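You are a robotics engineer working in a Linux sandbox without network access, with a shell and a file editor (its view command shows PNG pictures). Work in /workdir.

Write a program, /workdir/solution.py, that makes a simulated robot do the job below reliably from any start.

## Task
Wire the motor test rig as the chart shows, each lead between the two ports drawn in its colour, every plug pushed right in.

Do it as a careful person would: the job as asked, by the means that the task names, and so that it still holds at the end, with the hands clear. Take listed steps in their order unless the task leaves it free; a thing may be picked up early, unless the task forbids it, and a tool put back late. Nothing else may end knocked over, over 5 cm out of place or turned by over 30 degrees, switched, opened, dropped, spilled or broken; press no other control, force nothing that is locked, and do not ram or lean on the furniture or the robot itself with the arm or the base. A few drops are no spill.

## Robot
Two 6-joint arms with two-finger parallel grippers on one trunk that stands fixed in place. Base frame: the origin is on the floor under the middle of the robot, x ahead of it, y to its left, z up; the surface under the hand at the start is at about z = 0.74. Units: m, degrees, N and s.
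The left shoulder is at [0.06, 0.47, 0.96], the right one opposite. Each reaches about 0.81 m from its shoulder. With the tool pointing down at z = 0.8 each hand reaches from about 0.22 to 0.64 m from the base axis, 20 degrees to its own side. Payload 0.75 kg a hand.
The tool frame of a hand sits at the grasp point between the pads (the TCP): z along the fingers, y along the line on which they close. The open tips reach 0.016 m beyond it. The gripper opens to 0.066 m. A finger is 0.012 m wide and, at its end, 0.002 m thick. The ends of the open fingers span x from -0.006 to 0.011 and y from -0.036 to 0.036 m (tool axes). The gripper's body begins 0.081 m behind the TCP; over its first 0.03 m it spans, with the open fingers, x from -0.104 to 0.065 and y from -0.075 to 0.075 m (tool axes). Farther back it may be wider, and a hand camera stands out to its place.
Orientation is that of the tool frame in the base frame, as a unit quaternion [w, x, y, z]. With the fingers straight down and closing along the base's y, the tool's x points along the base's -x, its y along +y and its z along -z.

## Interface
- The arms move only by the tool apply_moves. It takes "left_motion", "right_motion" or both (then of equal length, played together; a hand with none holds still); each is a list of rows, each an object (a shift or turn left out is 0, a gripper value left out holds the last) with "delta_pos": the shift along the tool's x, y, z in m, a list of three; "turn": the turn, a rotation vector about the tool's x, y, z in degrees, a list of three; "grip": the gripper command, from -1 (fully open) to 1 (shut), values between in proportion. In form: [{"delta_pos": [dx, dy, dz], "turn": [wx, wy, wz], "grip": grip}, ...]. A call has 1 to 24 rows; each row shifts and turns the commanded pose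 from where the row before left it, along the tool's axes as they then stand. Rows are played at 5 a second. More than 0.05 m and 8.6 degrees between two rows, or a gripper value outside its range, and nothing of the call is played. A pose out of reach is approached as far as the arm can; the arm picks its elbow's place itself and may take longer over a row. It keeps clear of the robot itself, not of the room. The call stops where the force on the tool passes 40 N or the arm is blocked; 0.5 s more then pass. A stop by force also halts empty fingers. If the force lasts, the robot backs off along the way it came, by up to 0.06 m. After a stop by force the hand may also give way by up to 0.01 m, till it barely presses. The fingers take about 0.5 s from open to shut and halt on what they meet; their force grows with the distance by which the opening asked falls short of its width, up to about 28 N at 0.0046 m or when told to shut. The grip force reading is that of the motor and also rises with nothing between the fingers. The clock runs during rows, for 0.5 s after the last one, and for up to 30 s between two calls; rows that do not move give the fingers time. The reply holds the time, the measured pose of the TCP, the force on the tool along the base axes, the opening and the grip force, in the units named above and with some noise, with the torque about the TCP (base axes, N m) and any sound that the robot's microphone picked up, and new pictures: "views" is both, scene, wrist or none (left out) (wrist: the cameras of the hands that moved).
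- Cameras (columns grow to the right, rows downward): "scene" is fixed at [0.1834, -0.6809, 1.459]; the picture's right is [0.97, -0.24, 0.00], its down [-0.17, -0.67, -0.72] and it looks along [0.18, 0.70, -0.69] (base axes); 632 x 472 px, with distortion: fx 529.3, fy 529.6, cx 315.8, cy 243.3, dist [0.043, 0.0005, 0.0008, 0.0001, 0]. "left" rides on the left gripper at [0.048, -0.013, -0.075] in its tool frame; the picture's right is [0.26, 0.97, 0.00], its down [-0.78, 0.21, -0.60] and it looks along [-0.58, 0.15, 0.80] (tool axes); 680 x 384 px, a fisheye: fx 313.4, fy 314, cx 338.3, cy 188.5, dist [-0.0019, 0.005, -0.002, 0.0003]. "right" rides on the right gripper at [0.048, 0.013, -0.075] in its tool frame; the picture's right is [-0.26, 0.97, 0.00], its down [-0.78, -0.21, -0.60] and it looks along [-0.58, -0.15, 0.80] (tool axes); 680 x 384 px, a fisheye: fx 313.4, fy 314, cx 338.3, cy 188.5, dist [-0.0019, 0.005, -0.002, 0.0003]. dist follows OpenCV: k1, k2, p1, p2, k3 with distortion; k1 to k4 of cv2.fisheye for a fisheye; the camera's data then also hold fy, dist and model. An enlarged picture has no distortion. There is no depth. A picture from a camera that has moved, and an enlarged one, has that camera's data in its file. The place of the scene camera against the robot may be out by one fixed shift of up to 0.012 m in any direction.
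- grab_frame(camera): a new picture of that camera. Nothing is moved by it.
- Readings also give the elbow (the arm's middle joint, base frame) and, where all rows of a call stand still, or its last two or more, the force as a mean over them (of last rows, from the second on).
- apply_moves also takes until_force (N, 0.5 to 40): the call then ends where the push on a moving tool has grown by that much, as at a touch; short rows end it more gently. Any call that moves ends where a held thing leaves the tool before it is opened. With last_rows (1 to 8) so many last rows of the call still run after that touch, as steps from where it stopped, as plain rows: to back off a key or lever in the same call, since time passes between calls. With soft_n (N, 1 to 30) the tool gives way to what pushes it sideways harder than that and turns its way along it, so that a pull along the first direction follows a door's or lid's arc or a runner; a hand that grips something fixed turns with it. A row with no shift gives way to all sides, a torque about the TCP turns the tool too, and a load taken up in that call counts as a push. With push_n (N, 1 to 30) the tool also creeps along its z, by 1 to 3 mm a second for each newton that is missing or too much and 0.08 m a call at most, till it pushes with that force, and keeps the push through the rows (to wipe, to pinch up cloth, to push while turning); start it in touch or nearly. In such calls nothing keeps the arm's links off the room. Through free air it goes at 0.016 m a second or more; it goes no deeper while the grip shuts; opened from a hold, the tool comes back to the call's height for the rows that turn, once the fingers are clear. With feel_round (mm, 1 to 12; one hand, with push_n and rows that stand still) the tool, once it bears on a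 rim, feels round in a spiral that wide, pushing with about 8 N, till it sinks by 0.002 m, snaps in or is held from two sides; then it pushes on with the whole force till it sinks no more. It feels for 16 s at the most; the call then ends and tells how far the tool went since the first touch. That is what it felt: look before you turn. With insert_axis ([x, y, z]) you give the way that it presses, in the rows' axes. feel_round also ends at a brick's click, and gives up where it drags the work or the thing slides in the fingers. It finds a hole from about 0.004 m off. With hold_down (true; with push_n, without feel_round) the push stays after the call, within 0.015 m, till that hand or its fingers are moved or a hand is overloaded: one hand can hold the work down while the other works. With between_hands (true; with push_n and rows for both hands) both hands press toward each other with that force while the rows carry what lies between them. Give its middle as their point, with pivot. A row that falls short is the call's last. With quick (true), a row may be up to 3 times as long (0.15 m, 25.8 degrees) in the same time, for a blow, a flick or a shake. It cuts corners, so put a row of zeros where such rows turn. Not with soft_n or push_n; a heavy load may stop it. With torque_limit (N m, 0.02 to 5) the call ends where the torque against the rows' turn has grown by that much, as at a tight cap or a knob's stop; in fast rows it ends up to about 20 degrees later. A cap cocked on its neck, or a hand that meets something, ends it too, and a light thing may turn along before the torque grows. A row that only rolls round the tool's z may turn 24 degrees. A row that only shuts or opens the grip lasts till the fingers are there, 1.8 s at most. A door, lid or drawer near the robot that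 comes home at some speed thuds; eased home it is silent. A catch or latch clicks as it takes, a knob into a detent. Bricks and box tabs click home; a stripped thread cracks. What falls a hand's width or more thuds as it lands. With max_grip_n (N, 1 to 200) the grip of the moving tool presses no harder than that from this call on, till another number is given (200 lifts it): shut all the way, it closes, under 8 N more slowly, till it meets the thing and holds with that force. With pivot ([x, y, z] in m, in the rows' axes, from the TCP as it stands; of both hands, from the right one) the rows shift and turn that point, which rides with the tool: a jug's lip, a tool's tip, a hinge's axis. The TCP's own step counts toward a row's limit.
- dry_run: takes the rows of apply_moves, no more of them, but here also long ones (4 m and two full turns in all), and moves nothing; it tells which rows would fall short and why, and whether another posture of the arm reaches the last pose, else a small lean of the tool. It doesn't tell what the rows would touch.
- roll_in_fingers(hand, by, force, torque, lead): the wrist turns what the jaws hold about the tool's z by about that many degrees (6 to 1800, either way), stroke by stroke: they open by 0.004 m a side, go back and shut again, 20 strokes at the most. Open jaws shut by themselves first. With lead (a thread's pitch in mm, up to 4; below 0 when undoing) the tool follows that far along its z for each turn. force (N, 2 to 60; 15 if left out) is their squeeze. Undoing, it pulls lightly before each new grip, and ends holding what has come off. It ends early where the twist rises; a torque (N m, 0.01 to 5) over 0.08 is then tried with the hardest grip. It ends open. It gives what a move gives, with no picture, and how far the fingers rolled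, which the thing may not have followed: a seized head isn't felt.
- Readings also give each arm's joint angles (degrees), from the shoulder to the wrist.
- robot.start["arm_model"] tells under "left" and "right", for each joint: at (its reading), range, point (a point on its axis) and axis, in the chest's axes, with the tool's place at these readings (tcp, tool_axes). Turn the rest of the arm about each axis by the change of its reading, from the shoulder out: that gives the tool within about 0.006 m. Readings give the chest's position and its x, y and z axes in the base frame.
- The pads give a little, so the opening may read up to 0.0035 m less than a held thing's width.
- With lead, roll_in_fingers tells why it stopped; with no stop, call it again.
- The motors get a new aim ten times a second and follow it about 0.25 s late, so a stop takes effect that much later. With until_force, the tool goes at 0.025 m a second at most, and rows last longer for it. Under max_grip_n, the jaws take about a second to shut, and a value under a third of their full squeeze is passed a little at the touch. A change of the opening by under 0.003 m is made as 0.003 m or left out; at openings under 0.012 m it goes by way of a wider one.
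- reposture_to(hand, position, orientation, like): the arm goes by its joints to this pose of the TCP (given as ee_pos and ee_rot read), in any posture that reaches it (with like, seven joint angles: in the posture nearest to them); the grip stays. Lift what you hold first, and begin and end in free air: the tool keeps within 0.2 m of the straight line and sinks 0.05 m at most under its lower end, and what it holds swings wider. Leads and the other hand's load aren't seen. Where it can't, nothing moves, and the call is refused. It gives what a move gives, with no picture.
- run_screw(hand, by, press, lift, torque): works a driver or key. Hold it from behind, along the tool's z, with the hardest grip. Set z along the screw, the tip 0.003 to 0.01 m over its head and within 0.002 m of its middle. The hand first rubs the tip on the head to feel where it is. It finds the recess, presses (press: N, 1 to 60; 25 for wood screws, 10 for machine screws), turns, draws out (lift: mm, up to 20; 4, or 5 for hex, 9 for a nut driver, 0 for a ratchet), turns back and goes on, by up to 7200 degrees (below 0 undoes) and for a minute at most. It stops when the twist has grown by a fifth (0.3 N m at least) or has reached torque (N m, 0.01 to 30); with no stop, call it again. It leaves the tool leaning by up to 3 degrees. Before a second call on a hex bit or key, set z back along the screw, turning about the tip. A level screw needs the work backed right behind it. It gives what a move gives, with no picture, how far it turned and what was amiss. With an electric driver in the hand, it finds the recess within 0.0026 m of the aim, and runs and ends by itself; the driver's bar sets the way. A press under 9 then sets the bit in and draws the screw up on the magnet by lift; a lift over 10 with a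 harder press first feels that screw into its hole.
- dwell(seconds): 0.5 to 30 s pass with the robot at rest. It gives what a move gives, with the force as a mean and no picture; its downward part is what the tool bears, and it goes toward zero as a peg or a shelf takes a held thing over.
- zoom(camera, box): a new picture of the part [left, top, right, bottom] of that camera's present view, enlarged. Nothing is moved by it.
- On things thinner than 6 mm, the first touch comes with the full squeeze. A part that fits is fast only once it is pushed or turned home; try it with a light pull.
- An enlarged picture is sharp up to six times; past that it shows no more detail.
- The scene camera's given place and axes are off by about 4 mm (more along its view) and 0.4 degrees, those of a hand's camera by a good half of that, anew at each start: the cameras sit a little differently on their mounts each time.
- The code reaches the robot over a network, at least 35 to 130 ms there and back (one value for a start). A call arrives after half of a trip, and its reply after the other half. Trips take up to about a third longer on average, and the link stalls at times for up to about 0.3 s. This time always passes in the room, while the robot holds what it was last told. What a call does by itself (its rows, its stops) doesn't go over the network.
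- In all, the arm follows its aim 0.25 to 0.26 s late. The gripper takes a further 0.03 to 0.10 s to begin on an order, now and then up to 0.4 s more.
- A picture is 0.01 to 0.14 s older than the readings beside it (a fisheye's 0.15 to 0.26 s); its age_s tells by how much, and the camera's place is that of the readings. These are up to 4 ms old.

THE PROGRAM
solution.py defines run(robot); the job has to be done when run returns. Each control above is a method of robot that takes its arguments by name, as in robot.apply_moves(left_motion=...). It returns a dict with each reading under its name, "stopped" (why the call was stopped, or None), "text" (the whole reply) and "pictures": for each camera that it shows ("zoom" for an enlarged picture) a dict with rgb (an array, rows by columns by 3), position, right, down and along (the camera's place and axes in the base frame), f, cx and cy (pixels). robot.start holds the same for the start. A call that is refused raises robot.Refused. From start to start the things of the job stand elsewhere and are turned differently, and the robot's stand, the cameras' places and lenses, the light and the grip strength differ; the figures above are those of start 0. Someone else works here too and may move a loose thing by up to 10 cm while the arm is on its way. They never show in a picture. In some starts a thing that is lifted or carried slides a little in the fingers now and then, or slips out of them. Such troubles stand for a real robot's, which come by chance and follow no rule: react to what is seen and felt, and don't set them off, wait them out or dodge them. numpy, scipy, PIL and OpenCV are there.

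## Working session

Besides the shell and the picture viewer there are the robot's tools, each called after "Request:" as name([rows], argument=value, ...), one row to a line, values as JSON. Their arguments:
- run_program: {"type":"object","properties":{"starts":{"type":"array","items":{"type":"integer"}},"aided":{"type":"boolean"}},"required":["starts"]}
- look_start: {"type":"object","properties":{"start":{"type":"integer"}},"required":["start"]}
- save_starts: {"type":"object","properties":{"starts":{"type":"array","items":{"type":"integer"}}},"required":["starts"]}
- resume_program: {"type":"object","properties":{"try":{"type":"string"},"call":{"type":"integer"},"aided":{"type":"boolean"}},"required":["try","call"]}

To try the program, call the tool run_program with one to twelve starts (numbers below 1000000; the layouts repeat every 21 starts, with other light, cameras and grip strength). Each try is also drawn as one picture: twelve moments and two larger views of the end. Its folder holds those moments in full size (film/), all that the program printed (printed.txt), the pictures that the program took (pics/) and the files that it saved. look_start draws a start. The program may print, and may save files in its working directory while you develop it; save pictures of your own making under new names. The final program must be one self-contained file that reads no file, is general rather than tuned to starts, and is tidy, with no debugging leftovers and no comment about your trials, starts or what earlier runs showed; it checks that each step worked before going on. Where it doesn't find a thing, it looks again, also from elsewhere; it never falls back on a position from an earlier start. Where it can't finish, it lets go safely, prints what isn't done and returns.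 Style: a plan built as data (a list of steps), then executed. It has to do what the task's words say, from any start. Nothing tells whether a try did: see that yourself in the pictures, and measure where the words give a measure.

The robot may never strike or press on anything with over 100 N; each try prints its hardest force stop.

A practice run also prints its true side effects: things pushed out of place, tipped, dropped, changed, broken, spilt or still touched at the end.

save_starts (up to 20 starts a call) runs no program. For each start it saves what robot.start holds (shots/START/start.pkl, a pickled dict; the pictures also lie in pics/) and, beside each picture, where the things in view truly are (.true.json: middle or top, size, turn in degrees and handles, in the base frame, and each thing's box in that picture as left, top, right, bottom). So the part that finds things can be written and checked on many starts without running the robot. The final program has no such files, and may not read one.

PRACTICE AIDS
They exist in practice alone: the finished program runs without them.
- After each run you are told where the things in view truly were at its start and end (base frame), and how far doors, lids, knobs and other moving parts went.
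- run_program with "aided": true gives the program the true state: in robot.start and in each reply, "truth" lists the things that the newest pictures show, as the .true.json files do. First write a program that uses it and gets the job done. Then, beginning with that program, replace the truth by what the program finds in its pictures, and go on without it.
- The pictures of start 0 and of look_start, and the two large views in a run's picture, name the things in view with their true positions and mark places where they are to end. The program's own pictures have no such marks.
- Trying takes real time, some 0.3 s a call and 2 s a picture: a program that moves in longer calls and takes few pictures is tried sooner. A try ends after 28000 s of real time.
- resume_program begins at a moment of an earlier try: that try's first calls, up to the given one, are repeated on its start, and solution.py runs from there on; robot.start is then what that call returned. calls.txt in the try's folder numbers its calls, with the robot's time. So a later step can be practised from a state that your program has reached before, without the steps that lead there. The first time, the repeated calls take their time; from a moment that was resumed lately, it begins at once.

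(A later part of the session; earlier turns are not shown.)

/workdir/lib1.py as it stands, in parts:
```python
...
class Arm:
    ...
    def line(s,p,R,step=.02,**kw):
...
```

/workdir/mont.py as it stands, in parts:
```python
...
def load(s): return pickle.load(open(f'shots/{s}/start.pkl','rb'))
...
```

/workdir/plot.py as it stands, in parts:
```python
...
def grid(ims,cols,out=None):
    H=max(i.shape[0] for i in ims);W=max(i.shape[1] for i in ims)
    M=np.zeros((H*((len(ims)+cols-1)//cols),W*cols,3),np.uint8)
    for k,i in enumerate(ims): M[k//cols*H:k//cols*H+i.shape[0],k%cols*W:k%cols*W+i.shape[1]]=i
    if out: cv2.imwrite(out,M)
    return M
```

Request:
run_program(starts=[0,1,3,15,16,11])

```text
start 0: the program ran to its end; ended at 77 s after 99 calls; force stops 0; side effects: none; picture: runs/007_start0/film.png
truly, at the start (base frame, m): red test lead middle [0.265, 0.265, 0.743]; red plug middle [0.374, 0.322, 0.746], turned -74.0 degrees; red plug middle [0.388, 0.27, 0.746], turned -75.0 degrees; black test lead middle [0.275, 0.103, 0.743]; black plug middle [0.391, 0.096, 0.746], turned -107.0 degrees; black plug middle [0.388, 0.043, 0.746], turned -112.0 degrees; white test lead middle [0.313, -0.156, 0.743]; white plug middle [0.432, -0.182, 0.746], turned -115.0 degrees; white plug middle [0.409, -0.231, 0.746], turned -115.0 degrees; yellow test lead middle [0.301, 0.19, 0.743]; yellow plug middle [0.43, 0.214, 0.746], turned -90.0 degrees; yellow plug middle [0.411, 0.162, 0.746], turned -89.0 degrees; blue test lead middle [0.269, -0.289, 0.743]; blue plug middle [0.392, -0.29, 0.746], turned -103.0 degrees; blue plug middle [0.38, -0.343, 0.746], turned -103.0 degrees; green test lead middle [0.283, -0.044, 0.743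]
truly, at the end (base frame, m): red test lead middle [0.265, 0.265, 0.743]; red plug middle [0.374, 0.322, 0.746], turned -74.0 degrees; red plug middle [0.388, 0.27, 0.746], turned -75.0 degrees; black test lead middle [0.275, 0.103, 0.743]; black plug middle [0.391, 0.096, 0.746], turned -107.0 degrees; black plug middle [0.388, 0.043, 0.746], turned -112.0 degrees; white test lead middle [0.313, -0.156, 0.743]; white plug middle [0.432, -0.182, 0.746], turned -115.0 degrees; white plug middle [0.409, -0.231, 0.746], turned -115.0 degrees; yellow test lead middle [0.301, 0.19, 0.743]; yellow plug middle [0.43, 0.214, 0.746], turned -90.0 degrees; yellow plug middle [0.411, 0.162, 0.746], turned -89.0 degrees; blue test lead middle [0.269, -0.289, 0.743]; blue plug middle [0.392, -0.29, 0.746], turned -103.0 degrees; blue plug middle [0.38, -0.343, 0.746], turned -103.0 degrees; green test lead middle [0.283, -0.044, 0.743]

start 1: the program ran to its end; ended at 81 s after 99 calls; force stops 0; side effects: none; picture: runs/007_start1/film.png
truly, at the start (base frame, m): red test lead middle [0.471, 0.506, 0.743]; red plug middle [0.586, 0.548, 0.746], turned -83.0 degrees; red plug middle [0.593, 0.495, 0.746], turned -83.0 degrees; black test lead middle [0.312, 0.235, 0.744]; black plug middle [0.429, 0.208, 0.746], turned -117.0 degrees; black plug middle [0.411, 0.159, 0.746], turned -119.0 degrees; white test lead middle [0.356, 0.002, 0.743]; white plug middle [0.476, -0.006, 0.746], turned -106.0 degrees; white plug middle [0.465, -0.06, 0.746], turned -111.0 degrees; yellow test lead middle [0.357, 0.29, 0.743]; yellow plug middle [0.478, 0.313, 0.746], turned -92.0 degrees; yellow plug middle [0.475, 0.259, 0.746], turned -91.0 degrees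; blue test lead middle [0.446, -0.239, 0.743]; blue plug middle [0.561, -0.195, 0.746], turned -82.0 degrees; blue plug middle [0.569, -0.249, 0.746], turned -82.0 degrees; green test lead middle [0.304, 0.079, 0.744]
truly, at the end (base frame, m): red test lead middle [0.471, 0.506, 0.743]; red plug middle [0.586, 0.548, 0.746], turned -83.0 degrees; red plug middle [0.593, 0.495, 0.746], turned -83.0 degrees; black test lead middle [0.312, 0.235, 0.744]; black plug middle [0.429, 0.208, 0.746], turned -117.0 degrees; black plug middle [0.411, 0.159, 0.746], turned -119.0 degrees; white test lead middle [0.356, 0.002, 0.743]; white plug middle [0.476, -0.006, 0.746], turned -106.0 degrees; white plug middle [0.465, -0.06, 0.746], turned -111.0 degrees; yellow test lead middle [0.357, 0.29, 0.743]; yellow plug middle [0.478, 0.313, 0.746], turned -92.0 degrees; yellow plug middle [0.475, 0.259, 0.746], turned -91.0 degrees; blue test lead middle [0.446, -0.239, 0.743]; blue plug middle [0.561, -0.195, 0.746], turned -82.0 degrees; blue plug middle [0.569, -0.249, 0.746], turned -82.0 degrees; green test lead middle [0.304, 0.079, 0.744]

start 3: the program ran to its end; ended at 81 s after 99 calls; force stops 0; side effects: none; picture: runs/007_start3/film.png
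truly, at the start (base frame, m): red test lead middle [0.294, 0.349, 0.743]; red plug middle [0.394, 0.426, 0.746], turned -66.0 degrees; red plug middle [0.414, 0.366, 0.746], turned -65.0 degrees; black test lead middle [0.343, 0.173, 0.743]; black plug middle [0.456, 0.218, 0.746], turned -80.0 degrees; black plug middle [0.466, 0.165, 0.746], turned -80.0 degrees; white test lead middle [0.361, -0.087, 0.743]; white plug middle [0.467, -0.026, 0.746], turned -73.0 degrees; white plug middle [0.483, -0.077, 0.746], turned -73.0 degrees; yellow test lead middle [0.361, 0.315, 0.744]; yellow plug middle [0.463, 0.323, 0.746], turned -111.0 degrees; yellow plug middle [0.49, 0.264, 0.746], turned -105.0 degrees; blue test lead middle [0.273, -0.261, 0.743]; blue plug middle [0.359, -0.173, 0.746], turned -57.0 degrees; blue plug middle [0.388, -0.218, 0.746], turned -57.0 degrees; green test lead middle [0.327, 0.083, 0.743]
truly, at the end (base frame, m): red test lead middle [0.294, 0.349, 0.743]; red plug middle [0.394, 0.426, 0.746], turned -66.0 degrees; red plug middle [0.414, 0.366, 0.746], turned -65.0 degrees; black test lead middle [0.343, 0.173, 0.743]; black plug middle [0.456, 0.218, 0.746], turned -80.0 degrees; black plug middle [0.466, 0.165, 0.746], turned -80.0 degrees; white test lead middle [0.361, -0.087, 0.743]; white plug middle [0.467, -0.026, 0.746], turned -73.0 degrees; white plug middle [0.483, -0.077, 0.746], turned -73.0 degrees; yellow test lead middle [0.361, 0.315, 0.744]; yellow plug middle [0.463, 0.323, 0.746], turned -111.0 degrees; yellow plug middle [0.49, 0.264, 0.746], turned -105.0 degrees; blue test lead middle [0.273, -0.261, 0.743]; blue plug middle [0.359, -0.173, 0.746], turned -57.0 degrees; blue plug middle [0.388,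 -0.218, 0.746], turned -57.0 degrees; green test lead middle [0.327, 0.083, 0.743]

start 15: the program ran to its end; ended at 82 s after 99 calls; force stops 0; side effects: none; picture: runs/007_start15/film.png
truly, at the start (base frame, m): red test lead middle [0.34, 0.374, 0.744]; red plug middle [0.431, 0.436, 0.746], turned -77.0 degrees; red plug middle [0.474, 0.392, 0.746], turned -72.0 degrees; black test lead middle [0.366, 0.136, 0.743]; black plug middle [0.476, 0.191, 0.746], turned -76.0 degrees; black plug middle [0.489, 0.138, 0.746], turned -76.0 degrees; white test lead middle [0.341, -0.038, 0.743]; white plug middle [0.455, -0.075, 0.746], turned -119.0 degrees; white plug middle [0.433, -0.119, 0.746], turned -121.0 degrees; yellow test lead middle [0.347, 0.339, 0.744]; yellow plug middle [0.474, 0.34, 0.746], turned -97.0 degrees; yellow plug middle [0.454, 0.291, 0.746], turned -103.0 degrees; blue test lead middle [0.376, -0.185, 0.743]; blue plug middle [0.49, -0.231, 0.746], turned -125.0 degrees; blue plug middle [0.459, -0.275, 0.746], turned -125.0 degrees; green test lead middle [0.339, 0.047, 0.743]
truly, at the end (base frame, m): red test lead middle [0.34, 0.374, 0.744]; red plug middle [0.431, 0.436, 0.746], turned -77.0 degrees; red plug middle [0.474, 0.392, 0.746], turned -72.0 degrees; black test lead middle [0.366, 0.136, 0.743]; black plug middle [0.476, 0.191, 0.746], turned -76.0 degrees; black plug middle [0.489, 0.138, 0.746], turned -76.0 degrees; white test lead middle [0.341, -0.038, 0.743]; white plug middle [0.455, -0.075, 0.746], turned -119.0 degrees; white plug middle [0.433, -0.119, 0.746], turned -121.0 degrees; yellow test lead middle [0.347, 0.339, 0.744]; yellow plug middle [0.474, 0.34, 0.746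], turned -97.0 degrees; yellow plug middle [0.454, 0.291, 0.746], turned -103.0 degrees; blue test lead middle [0.376, -0.185, 0.743]; blue plug middle [0.49, -0.231, 0.746], turned -125.0 degrees; blue plug middle [0.459, -0.275, 0.746], turned -125.0 degrees; green test lead middle [0.339, 0.047, 0.743]

start 16: the program ran to its end; ended at 83 s after 99 calls; force stops 0; side effects: none; picture: runs/007_start16/film.png
truly, at the start (base frame, m): red test lead middle [0.37, 0.294, 0.743]; red plug middle [0.49, 0.32, 0.746], turned -90.0 degrees; red plug middle [0.49, 0.266, 0.746], turned -91.0 degrees; black test lead middle [0.357, 0.164, 0.744]; black plug middle [0.424, 0.062, 0.746], turned -155.0 degrees; black plug middle [0.394, 0.051, 0.746], turned -151.0 degrees; white test lead middle [0.336, -0.172, 0.743]; white plug middle [0.457, -0.164, 0.746], turned -99.0 degrees; white plug middle [0.449, -0.218, 0.746], turned -99.0 degrees; yellow test lead middle [0.35, 0.178, 0.745]; yellow plug middle [0.446, 0.255, 0.746], turned -65.0 degrees; yellow plug middle [0.48, 0.173, 0.748], turned -84.0 degrees; blue test lead middle [0.371, -0.34, 0.743]; blue plug middle [0.472, -0.27, 0.746], turned -68.0 degrees; blue plug middle [0.492, -0.32, 0.746], turned -68.0 degrees; green test lead middle [0.343, -0.013, 0.743]
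truly, at the end (base frame, m): red test lead middle [0.37, 0.294, 0.743]; red plug middle [0.49, 0.32, 0.746], turned -90.0 degrees; red plug middle [0.49, 0.266, 0.746], turned -91.0 degrees; black test lead middle [0.357, 0.164, 0.744]; black plug middle [0.424, 0.062, 0.746], turned -155.0 degrees; black plug middle [0.394, 0.051, 0.746], turned -151.0 degrees; white test lead middle [0.336, -0.172, 0.743]; white plug middle [0.457, -0.164, 0.746], turned -99.0 degrees; white plug middle [0.449, -0.218, 0.746], turned -99.0 degrees; yellow test lead middle [0.35, 0.178, 0.745]; yellow plug middle [0.446, 0.255, 0.746], turned -65.0 degrees; yellow plug middle [0.48, 0.173, 0.748], turned -84.0 degrees; blue test lead middle [0.371, -0.34, 0.743]; blue plug middle [0.472, -0.27, 0.746], turned -68.0 degrees; blue plug middle [0.492, -0.32, 0.746], turned -68.0 degrees; green test lead middle [0.343, -0.013, 0.743]

start 11: the program ran to its end; ended at 79 s after 99 calls; force stops 0; side effects: none; picture: runs/007_start11/film.png
truly, at the start (base frame, m): red test lead middle [0.271, 0.429, 0.743]; red plug middle [0.388, 0.47, 0.746], turned -83.0 degrees; red plug middle [0.392, 0.416, 0.746], turned -78.0 degrees; black test lead middle [0.362, 0.147, 0.743]; black plug middle [0.47, 0.206, 0.746], turned -74.0 degrees; black plug middle [0.485, 0.154, 0.746], turned -74.0 degrees; white test lead middle [0.362, -0.063, 0.743]; white plug middle [0.465, 0.002, 0.746], turned -71.0 degrees; white plug middle [0.483, -0.049, 0.746], turned -71.0 degrees; yellow test lead middle [0.355, 0.376, 0.744]; yellow plug middle [0.475, 0.386, 0.746], turned -98.0 degrees; yellow plug middle [0.472, 0.337, 0.746], turned -97.0 degrees; blue test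 lead middle [0.329, -0.207, 0.743]; blue plug middle [0.406, -0.111, 0.746], turned -51.0 degrees; blue plug middle [0.439, -0.153, 0.746], turned -51.0 degrees; green test lead middle [0.349, 0.049, 0.743]
truly, at the end (base frame, m): red test lead middle [0.271, 0.429, 0.743]; red plug middle [0.388, 0.47, 0.746], turned -83.0 degrees; red plug middle [0.392, 0.416, 0.746], turned -78.0 degrees; black test lead middle [0.362, 0.147, 0.743]; black plug middle [0.47, 0.206, 0.746], turned -74.0 degrees; black plug middle [0.485, 0.154, 0.746], turned -74.0 degrees; white test lead middle [0.362, -0.063, 0.743]; white plug middle [0.465, 0.002, 0.746], turned -71.0 degrees; white plug middle [0.483, -0.049, 0.746], turned -71.0 degrees; yellow test lead middle [0.355, 0.376, 0.744]; yellow plug middle [0.475, 0.386, 0.746], turned -98.0 degrees; yellow plug middle [0.472, 0.337, 0.746], turned -97.0 degrees; blue test lead middle [0.329, -0.207, 0.743]; blue plug middle [0.406, -0.111, 0.746], turned -51.0 degrees; blue plug middle [0.439, -0.153, 0.746], turned -51.0 degrees; green test lead middle [0.349, 0.049, 0.743]
```

```bash
cd /workdir; ls -la --time-style=full-iso runs/007*/solution.py runs/007*/data.pkl; cat runs/007*/printed.txt
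```

```text
-rw-r--r-- 1 agent agent 49840242 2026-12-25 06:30:40.685273509 +0000 runs/007_start0/data.pkl
-rw-r--r-- 1 agent agent     6294 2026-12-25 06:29:11.311966321 +0000 runs/007_start0/solution.py
-rw-r--r-- 1 agent agent 49840242 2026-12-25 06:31:13.649272101 +0000 runs/007_start1/data.pkl
-rw-r--r-- 1 agent agent     6294 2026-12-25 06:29:40.233657108 +0000 runs/007_start1/solution.py
-rw-r--r-- 1 agent agent 49840247 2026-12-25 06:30:47.133273233 +0000 runs/007_start11/data.pkl
-rw-r--r-- 1 agent agent     6294 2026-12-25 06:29:14.876863385 +0000 runs/007_start11/solution.py
-rw-r--r-- 1 agent agent 49840247 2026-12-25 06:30:48.833273161 +0000 runs/007_start15/data.pkl
-rw-r--r-- 1 agent agent     6294 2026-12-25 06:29:13.918720835 +0000 runs/007_start15/solution.py
-rw-r--r-- 1 agent agent 49840234 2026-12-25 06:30:50.153273104 +0000 runs/007_start16/data.pkl
-rw-r--r-- 1 agent agent     6294 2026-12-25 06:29:12.784059065 +0000 runs/007_start16/solution.py
-rw-r--r-- 1 agent agent 49840242 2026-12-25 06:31:18.809271880 +0000 runs/007_start3/data.pkl
-rw-r--r-- 1 agent agent     6294 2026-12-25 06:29:41.325971992 +0000 runs/007_start3/solution.py
```

```bash
cd /workdir; cat > t.py <<'E'
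import pickle,cv2,numpy as np; from plot import grid
st,D=pickle.load(open('runs/007_start15/data.pkl','rb'))
ims=[]
for i,(tag,c,p,r) in enumerate(D[:21]):
    im=p['rgb'][:,:,::-1]
    if 'scene' not in tag: im=im[::-1,::-1]
    s=min(380/im.shape[1],340/im.shape[0]); im=cv2.resize(im,None,fx=s,fy=s,interpolation=cv2.INTER_AREA); cv2.putText(im,f'{i} {tag} {p["f"]:.0f}',(3,15),0,.5,(0,255,255),1); ims.append(im)
grid(ims[:20],5,'v/a.png')
E
python3 t.py
```

```text
(no output)
```

View /workdir/v/a.png

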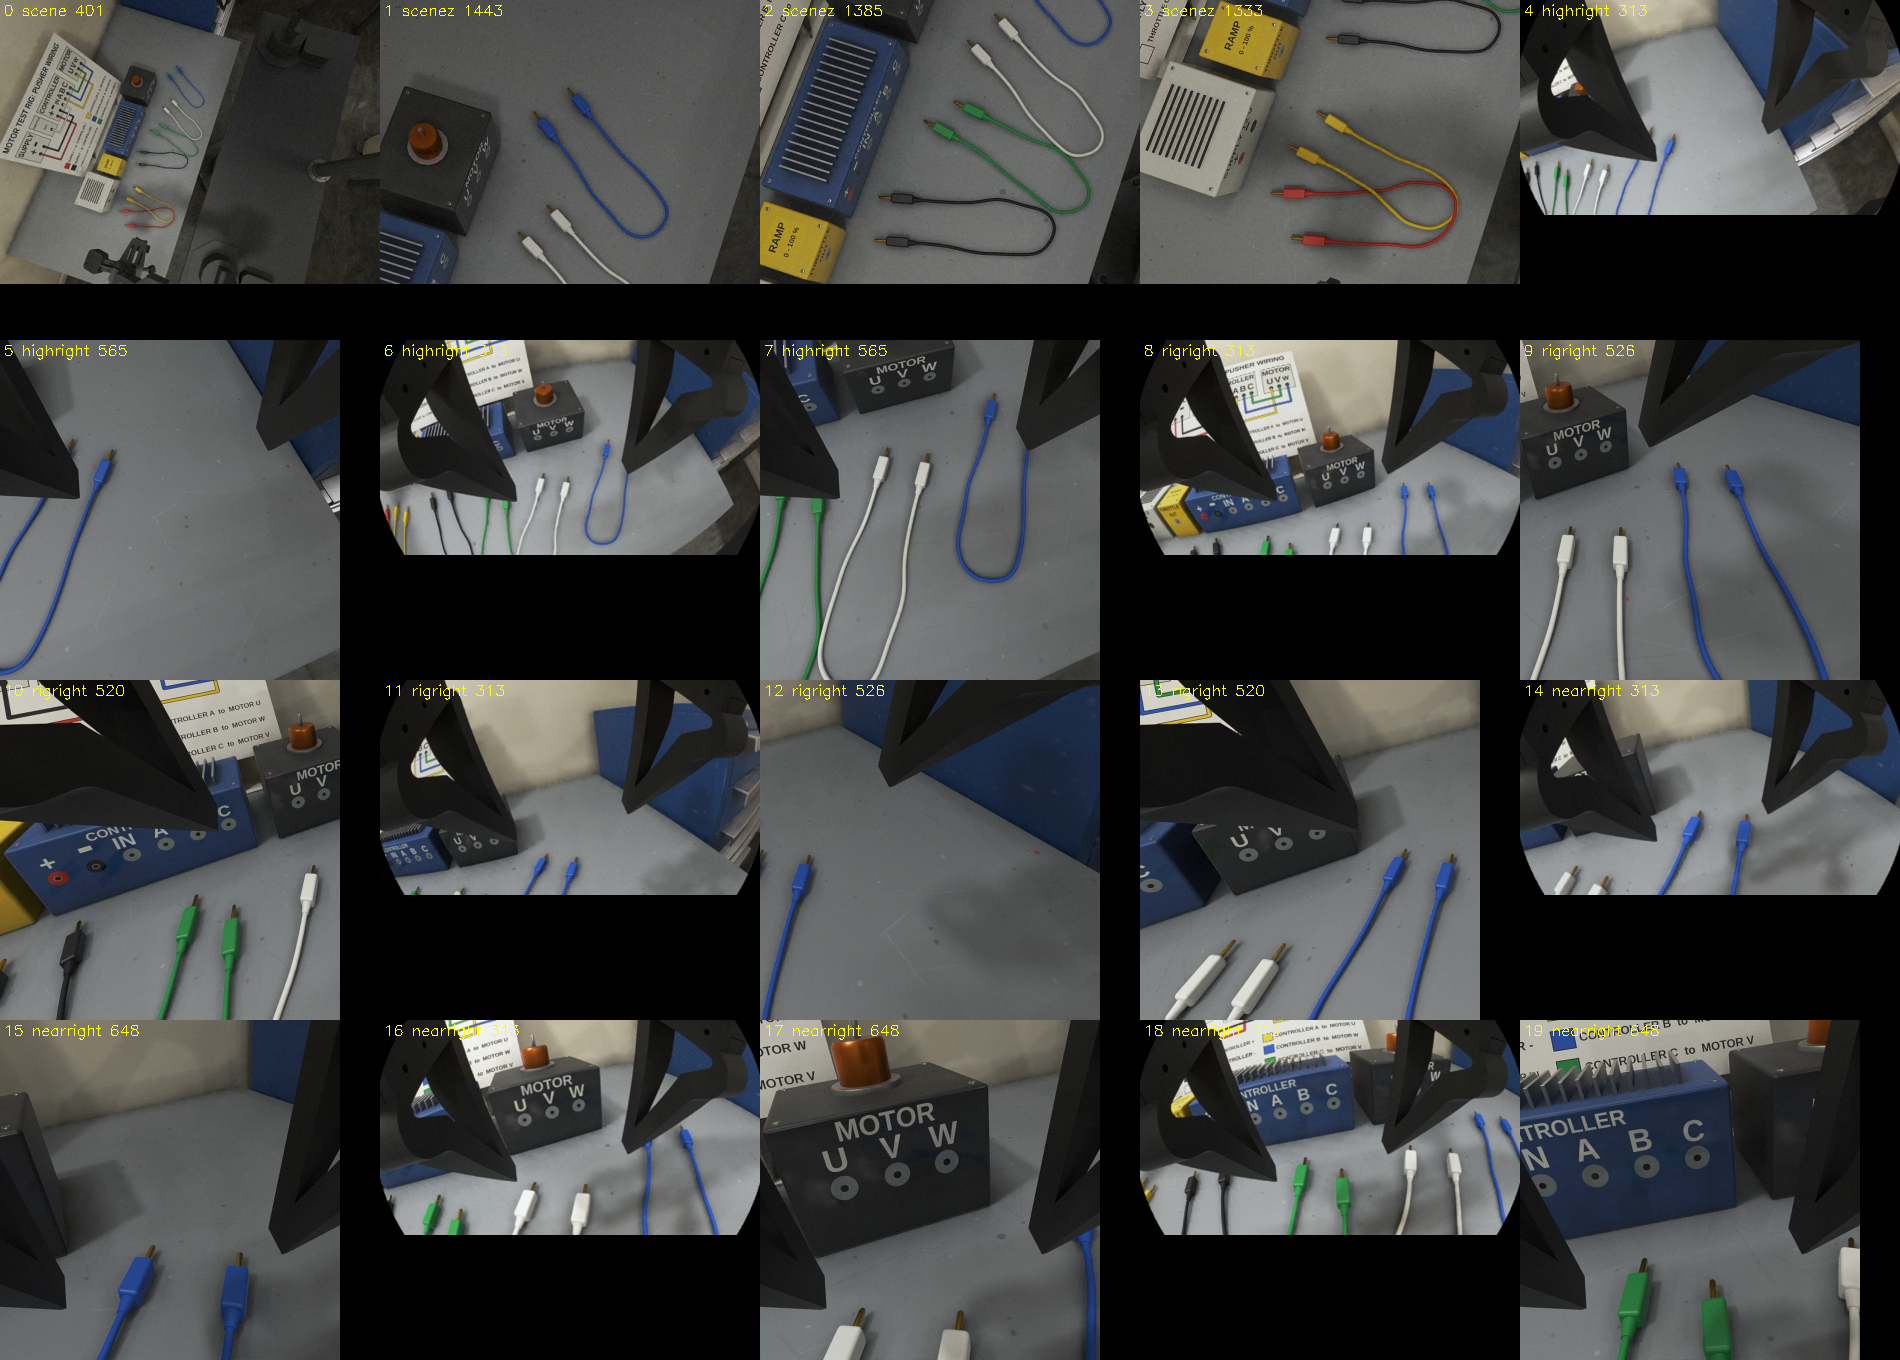

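```bash
cd /workdir; cat > vis0.py <<'E'
import numpy as np, cv2, pickle
from scipy.spatial.transform import Rotation as Rot
from scipy.optimize import least_squares
def unit(v): return v/np.linalg.norm(v,axis=-1,keepdims=True)
class View:
    def __init__(s,p):
        s.rgb=p['rgb']; s.o=np.array(p['position'],float); s.R=Rot.from_matrix(np.array([p['right'],p['down'],p['along']]).T).as_matrix()
        s.f=np.array([p['f'],p.get('fy',p['f'])]); s.c=np.array([p['cx'],p['cy']]); s.model=p.get('model'); s.k=np.array(p.get('dist',[0]*5),float)
        s.lab=cv2.cvtColor(cv2.GaussianBlur(s.rgb,(0,0),.8).astype(np.float32)/255,cv2.COLOR_RGB2Lab)
    def project(s,X):
        v=(np.asarray(X)-s.o)@s.R; k=s.k
        if s.model=='fisheye':
            r=np.hypot(v[...,0],v[...,1])+1e-12; t=np.arctan2(r,v[...,2]); t2=t*t
            u=v[...,:2]*(t*(1+t2*(k[0]+t2*(k[1]+t2*(k[2]+t2*k[3]))))/r)[...,None]
        else:
            u=v[...,:2]/np.maximum(v[...,2:],1e-3)
            if s.model:
                r2=(u*u).sum(-1,keepdims=True); u=u*(1+r2*(k[0]+r2*k[1]))
        return u*s.f+s.c
    def rays(s,uv):
        u=(np.asarray(uv,float)-s.c)/s.f; k=s.k
        if s.model=='fisheye':
            r=np.linalg.norm(u,axis=-1,keepdims=True)+1e-12;t=r
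            for _ in range(3): t2=t*t; t=r/(1+t2*(k[0]+t2*(k[1]+t2*(k[2]+t2*k[3]))))
            return np.concatenate([u/r*np.sin(t),np.cos(t)],-1)@s.R.T
        w=u
        if s.model:
            for _ in range(4): r2=(w*w).sum(-1,keepdims=True); w=u/(1+r2*(k[0]+r2*k[1]))
        return unit(np.concatenate([w,np.ones_like(w[...,:1])],-1))@s.R.T
    def hit(s,uv,p,n=np.array([0,0,1.])):
        d=s.rays(uv); return s.o+d*(((p-s.o)@n)/(d@n))[...,None]
    def sample(s,uv,img=None):
        img=s.lab if img is None else img
        uv=np.asarray(uv,np.float32); sh=uv.shape[:-1]; m=uv.reshape(-1,sh[-1],2)
        return cv2.remap(img,m,None,cv2.INTER_LINEAR,borderMode=cv2.BORDER_REPLICATE).reshape(sh+img.shape[2:])
RING=.007
def frame(n):
    a=unit(np.cross([0,0,1.],n)); return a,np.cross(n,a)
def ring_edges(v,c,n,R,span,N=72):
    a,b=frame(n); t=np.linspace(0,2*np.pi,N,endpoint=False); d=np.cos(t)[:,None]*a+np.sin(t)[:,None]*b
    r=np.linspace(R-span,R+span,33)
    P=v.sample(v.project(c+d[:,None]*r[None,:,None]))
    g=np.linalg.norm(P[:,2:]-P[:,:-2],axis=-1); i=np.clip(g.argmax(1),1,29); k=np.arange(N)
    den=g[k,i-1]-2*g[k,i]+g[k,i+1]; off=np.clip(.5*(g[k,i-1]-g[k,i+1])/np.minimum(den,-1e-6),-1,1)
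    rr=r[i+1]+off*(r[1]-r[0]); return unit(c+d*rr[:,None]-v.o),g[k,i]
def nrm(y,p): return np.array([np.cos(y)*np.cos(p),np.sin(y)*np.cos(p),np.sin(p)])
def fit_ring(v,c,n):
    x=np.r_[c,np.arctan2(n[1],n[0]),np.arcsin(n[2])]
    for span in (.002,.0012,.0008):
        D,g=ring_edges(v,x[:3],nrm(*x[3:]),RING,span)
        def res(x):
            n=nrm(*x[3:]); P=v.o+D*(((x[:3]-v.o)@n)/(D@n))[:,None]
            return (np.linalg.norm(P-x[:3],axis=1)-RING)*1000
        x=least_squares(res,x,loss='cauchy',f_scale=.15,x_scale=[.001]*3+[.05]*2,max_nfev=20).x
    return x[:3],nrm(*x[3:]),res(x)
def ring_seeds(v):
    out=[]
    for ch in range(3):
        im=v.lab[...,ch]
        for th in (np.arange(10,95,5) if ch==0 else np.arange(-30,60,7)):
            for cn in cv2.findContours((im>th).astype(np.uint8),cv2.RETR_LIST,cv2.CHAIN_APPROX_NONE)[0]:
                if not 30<len(cn)<600: continue
                A=cv2.contourArea(cn)
                if A<60 or len(cn)**2/A>14: continue
                (x,y),(w,h),an=cv2.fitEllipse(cn)
                if min(w,h)<.4*max(w,h): continue
                an=np.radians(an); M=np.array([[np.cos(an)/w,np.sin(an)/w],[-np.sin(an)/h,np.cos(an)/h]])*2
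                e=np.linalg.norm((cn[:,0]-[x,y])@M.T,axis=1)-1
                if e.std()*(w+h)/4>.45+.012*(w+h)/4: continue
                t=np.linspace(0,2*np.pi,24,endpoint=False); u=np.c_[np.cos(t),np.sin(t)]@np.linalg.inv(M).T
                P=v.sample([x,y]+np.array([.1,.3,.55,.8,1.3])[:,None,None]*u); m=np.median(P,1)
                if np.linalg.norm(m[2]-m[3])>.35*np.linalg.norm(m[3]-m[4]): continue
                if max(m[2,0]-m[0,0],m[1,0]-m[0,0])<5: continue
                if any(np.hypot(x-o[0][0],y-o[0][1])<min(w,h)/2 for o in out): continue
                D=v.rays([x,y]+u); d=unit(D.mean(0)); ang=np.arccos(np.clip(D@d,-1,1)).max()
                out.append(((x,y),v.o+d*RING/ang,m))
    return out
E
cat > t.py <<'E'
from vis0 import *; import time
np.set_printoptions(precision=1,suppress=True,linewidth=200)
for s in (0,15):
  st,D=pickle.load(open(f'runs/007_start{s}/data.pkl','rb'))
  for i,(tag,c,p,r) in enumerate(D):
    if c!='zoom' or 'near' not in tag: continue
    v=View(p); t=time.time(); S=ring_seeds(v); o=[]
    for uv,c,m in S:
        c,n,e=fit_ring(v,c,np.array([1.,0,0]))
        if np.median(np.abs(e))<.12:
            _,g=ring_edges(v,c,n,.002,.001); P=v.o+_*(((c-v.o)@n)/(_@n))[:,None]
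            o.append((c,n,np.median(np.abs(e)),np.median(np.linalg.norm(P-c,axis=1))))
    o.sort(key=lambda a:-a[0][1])
    print(s,i,tag,len(S),f'{time.time()-t:.1f}s')
    for k,(c,n,e,rh) in enumerate(o): print('   ',c*1000,np.degrees([np.arctan2(n[1],n[0]),np.arcsin(n[2])]),f'{e:.3f} hole {rh*1000:.2f}',f'd {np.linalg.norm(c-o[k-1][0])*1000:.1f}' if k else '')
E
python3 t.py
```

```text
0 15 nearright 3 0.1s
    [ 461.4 -188.8  798.5] [5.  1.2] 0.031 hole 2.15 
    [ 463.5 -217.3  800. ] [4.9 1.4] 0.034 hole 2.14 d 28.6
    [ 466.1 -245.7  801.3] [4.9 1.4] 0.034 hole 2.11 d 28.6
0 17 nearright 2 0.1s
    [462.9 -74.5 799.1] [4.5 2.1] 0.027 hole 2.14 
    [ 465.5 -102.9  800.3] [4.3 2.1] 0.030 hole 2.12 d 28.6
0 19 nearright 4 0.1s
    [462.7  54.1 798.4] [3.5 2.8] 0.036 hole 2.56 
    [464.1  25.4 799.9] [3.6 2.4] 0.048 hole 2.26 d 28.8
    [465.9  -3.2 801.3] [3.8 2.5] 0.033 hole 1.97 d 28.7
    [468.  -31.8 802.5] [4.3 2.2] 0.042 hole 2.14 d 28.7
0 36 nearleft 2 0.0s
    [466.1 246.5 798.8] [-2.7  1.7] 0.044 hole 2.73 
    [464.7 211.5 798.2] [-3.3  1.2] 0.034 hole 2.24 d 35.0
0 38 nearleft 1 0.0s
    [463.7 113.7 799. ] [-3.   2.4] 0.036 hole 1.88 
0 40 nearleft 3 0.1s
    [462.6   6.7 799.2] [-1.7  2.6] 0.055 hole 2.26 
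    [459.4 -22.  800.2] [-1.6  2.4] 0.042 hole 1.89 d 28.9
    [458.6 -50.4 799.8] [-2.2  2.4] 0.038 hole 2.04 d 28.4
15 15 nearright 0 0.0s
15 17 nearright 3 0.1s
    [503.3 -76.9 802.3] [5.7 2.9] 0.042 hole 2.09 
    [ 505.9 -105.3  803.4] [4.4 3.4] 0.048 hole 2.05 d 28.5
    [ 508.1 -133.6  804.7] [5.3 2.8] 0.047 hole 2.04 d 28.4
15 19 nearright 3 0.1s
    [500.2  63.8 802.2] [4.7 2.9] 0.040 hole 2.03 
    [501.9  35.2 803.5] [4.8 3.6] 0.042 hole 2.06 d 28.6
    [503.9   6.8 804.6] [4.1 3.8] 0.035 hole 2.03 d 28.6
15 36 nearleft 2 0.1s
    [512.8 241.1 790.8] [ 2.6 -2.3] 0.048 hole 1.82 
    [516.6 175.8 788.7] [ 2.3 -1.7] 0.048 hole 2.87 d 65.4
15 38 nearleft 4 0.1s
    [512.6 160.2 791.2] [ 2.9 -2.2] 0.052 hole 2.29 
    [512.9 131.1 790.9] [ 2.9 -0.6] 0.071 hole 2.24 d 29.1
    [512.2 102.4 791.1] [ 2.8 -1.7] 0.046 hole 1.87 d 28.8
    [514.3  73.9 789.9] [ 2.9 -2.8] 0.060 hole 1.99 d 28.6
15 40 nearleft 4 0.1s
    [508.1  29.5 790.9] [ 2.6 -1.2] 0.052 hole 2.02 
    [508.7   1.  790.3] [ 2.3 -1.3] 0.054 hole 2.00 d 28.5
    [512.3 -69.5 788. ] [ 1.8 -2.2] 0.044 hole 1.99 d 70.7
    [514.4 -98.4 786.8] [ 1.4 -3.4] 0.060 hole 1.98 d 29.0
```

```bash
cd /workdir; cat > t.py <<'E'
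from vis0 import *; import time,json,glob
from plot import grid
np.set_printoptions(precision=1,suppress=True,linewidth=200)
def loadv(f):
    p=json.load(open(f[:-3]+'json')); p['rgb']=cv2.imread(f)[:,:,::-1].copy(); return View(p)
# scale from motion
for s in (7,12):
    fs=sorted(glob.glob(f'runs/006_start{s}/pics/*_right.png'))[1:]
    O=[];C=[]
    v=loadv(fs[0]); S=ring_seeds(v); c=S[0][1]; n=np.array([1.,0,0])
    for f in fs:
        v=loadv(f); c,n,e=fit_ring(v,c,n); O.append(v.o); C.append(c-v.o)
    O=np.array(O);C=np.array(C)
    A=np.concatenate([np.c_[np.eye(3),-c] for c in C]); x=np.linalg.lstsq(A,O.ravel(),rcond=None)[0]; print(s,x[:3]*1000,x[3]*7,np.linalg.norm(C[0]))
# rectified faces
st,D=pickle.load(open(f'runs/007_start0/data.pkl','rb'))
ims=[]
for i in (15,17,19,36,38,40):
    v=View(D[i][2]); S=[fit_ring(v,c,np.array([1.,0,0])) for _,c,_ in ring_seeds(v)]; S.sort(key=lambda a:-a[0][1])
    c=S[0][0]; n=unit(np.mean([a[1] for a in S],0)); a,b=frame(n)
    if len(S)>1: a=unit(S[0][0]-S[-1][0]); n=unit(n-a*(a@n)); b=np.cross(n,a)
    U,V=np.meshgrid(np.arange(-60,100,.25),np.arange(50,-70,-.25))
    im=v.sample(v.project(c-U[...,None]*a/1000+V[...,None]*b/1000),v.rgb)[:,:,::-1]; im=cv2.convertScaleAbs(im,alpha=1.6)
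    for u in range(-60,100,10): cv2.line(im,((u+60)*4,0),((u+60)*4,480),(0,255,0) if u==0 else (0,90,0))
    for u in range(-70,50,10): cv2.line(im,(0,(50-u)*4),(640,(50-u)*4),(0,255,0) if u==0 else (0,90,0))
    ims.append(im)
grid(ims,3,'v/a.png')
v=loadv('runs/005_start0/pics/090_zoom.png')
for uv,c,m in ring_seeds(v): print(uv,v.hit(uv,np.array([0,0,.79]))*1000)
E
python3 t.py
```

```text
7 [ 525.9 -101.8  781.3] 7.8221372529222934 0.19091834449050438
12 [398.7 -42.7 828.2] 3.485781920362447 0.1406079525264733
```

View /workdir/v/a.png

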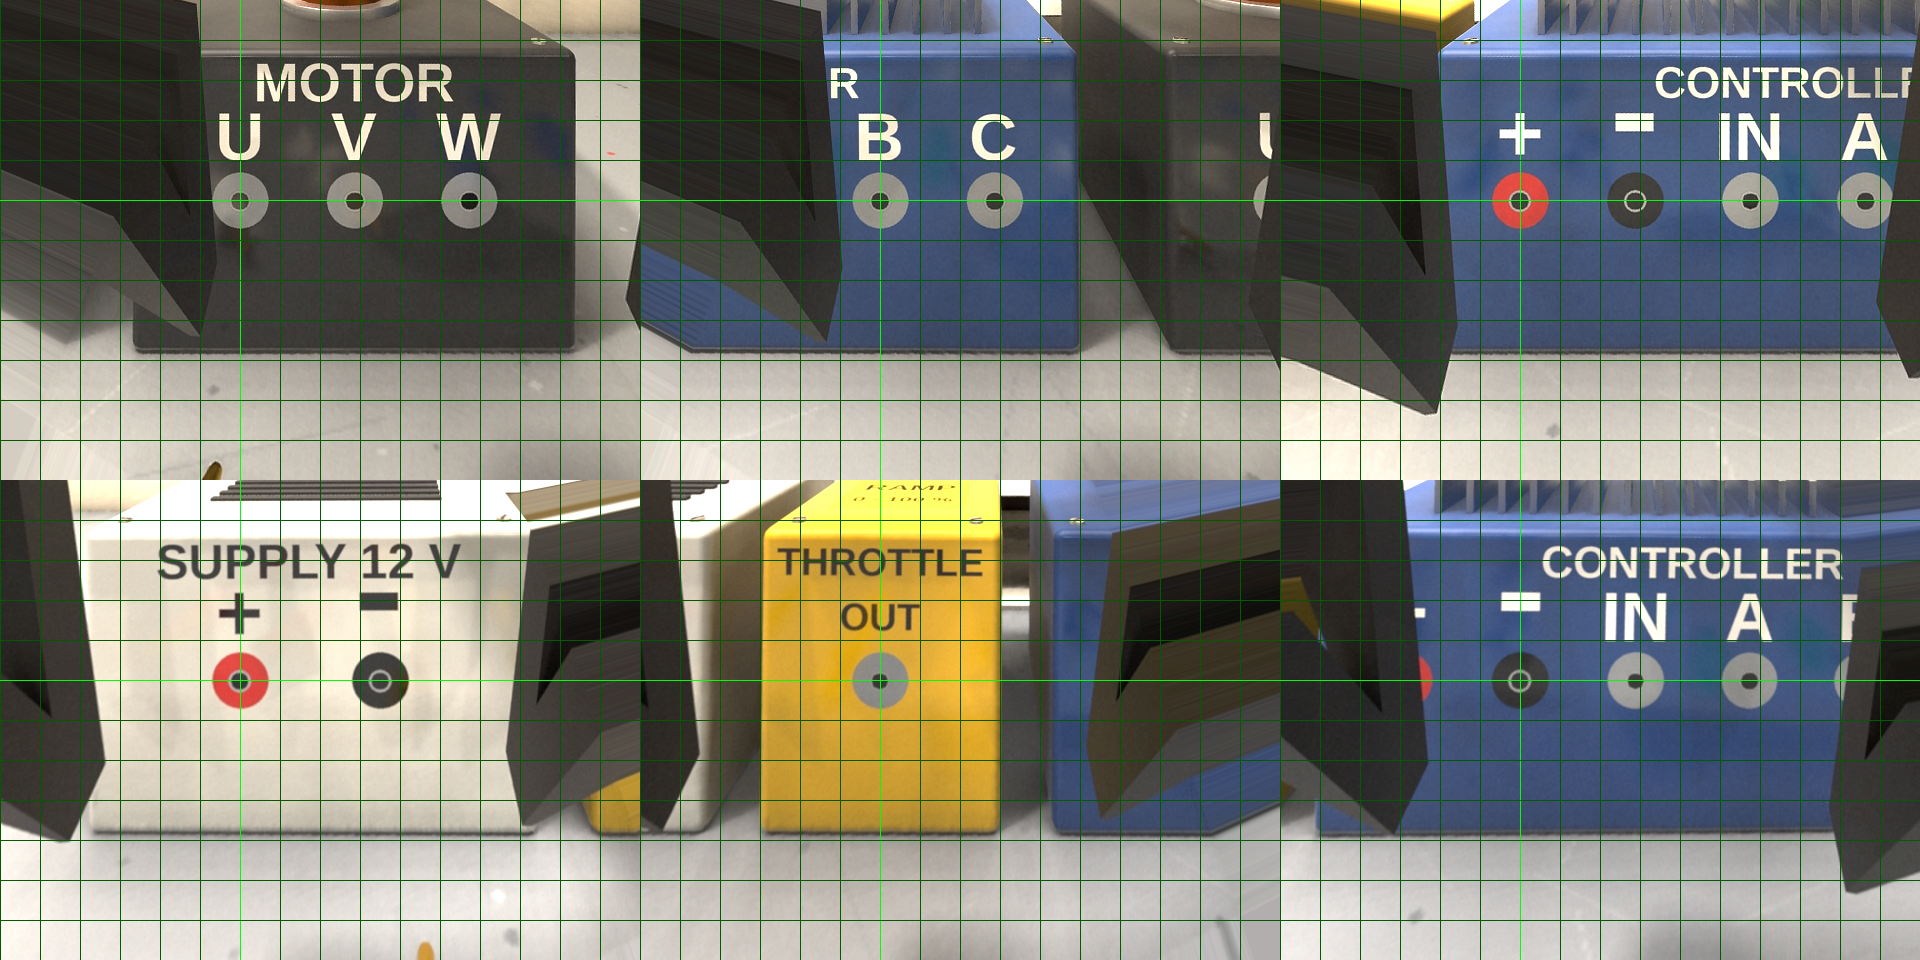

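```bash
cd /workdir; cat > t.py <<'E'
from vis0 import *; import time,json,glob
from plot import grid
ims=[]
for s,z,x0,y0 in ((15,.83,.66,.39),(3,.83,.68,.40)):
    st,D=pickle.load(open(f'runs/007_start{s}/data.pkl','rb'))
    Y,X=np.meshgrid(y0-np.arange(1800)/3000,x0-np.arange(510)/3000)
    P=np.stack([X,Y,X*0+z],-1); out=np.zeros(X.shape+(3,),np.uint8)
    for i in (0,1,3,2):
        v=View(D[i][2]); uv=v.project(P); ok=(uv>1).all(-1)&(uv<[630,470]).all(-1)
        out[ok]=v.sample(uv,v.rgb)[ok]
    out=cv2.convertScaleAbs(out[:,:,::-1],alpha=1.5)
    for u in range(0,1800,150): cv2.line(out,(u,0),(u,510),(0,200,0))
    for u in range(0,510,150): cv2.line(out,(0,u),(1800,u),(0,200,0))
    ims.append(out)
grid(ims,1,'v/a.png')
E
python3 t.py
```

```text
(no output)
```

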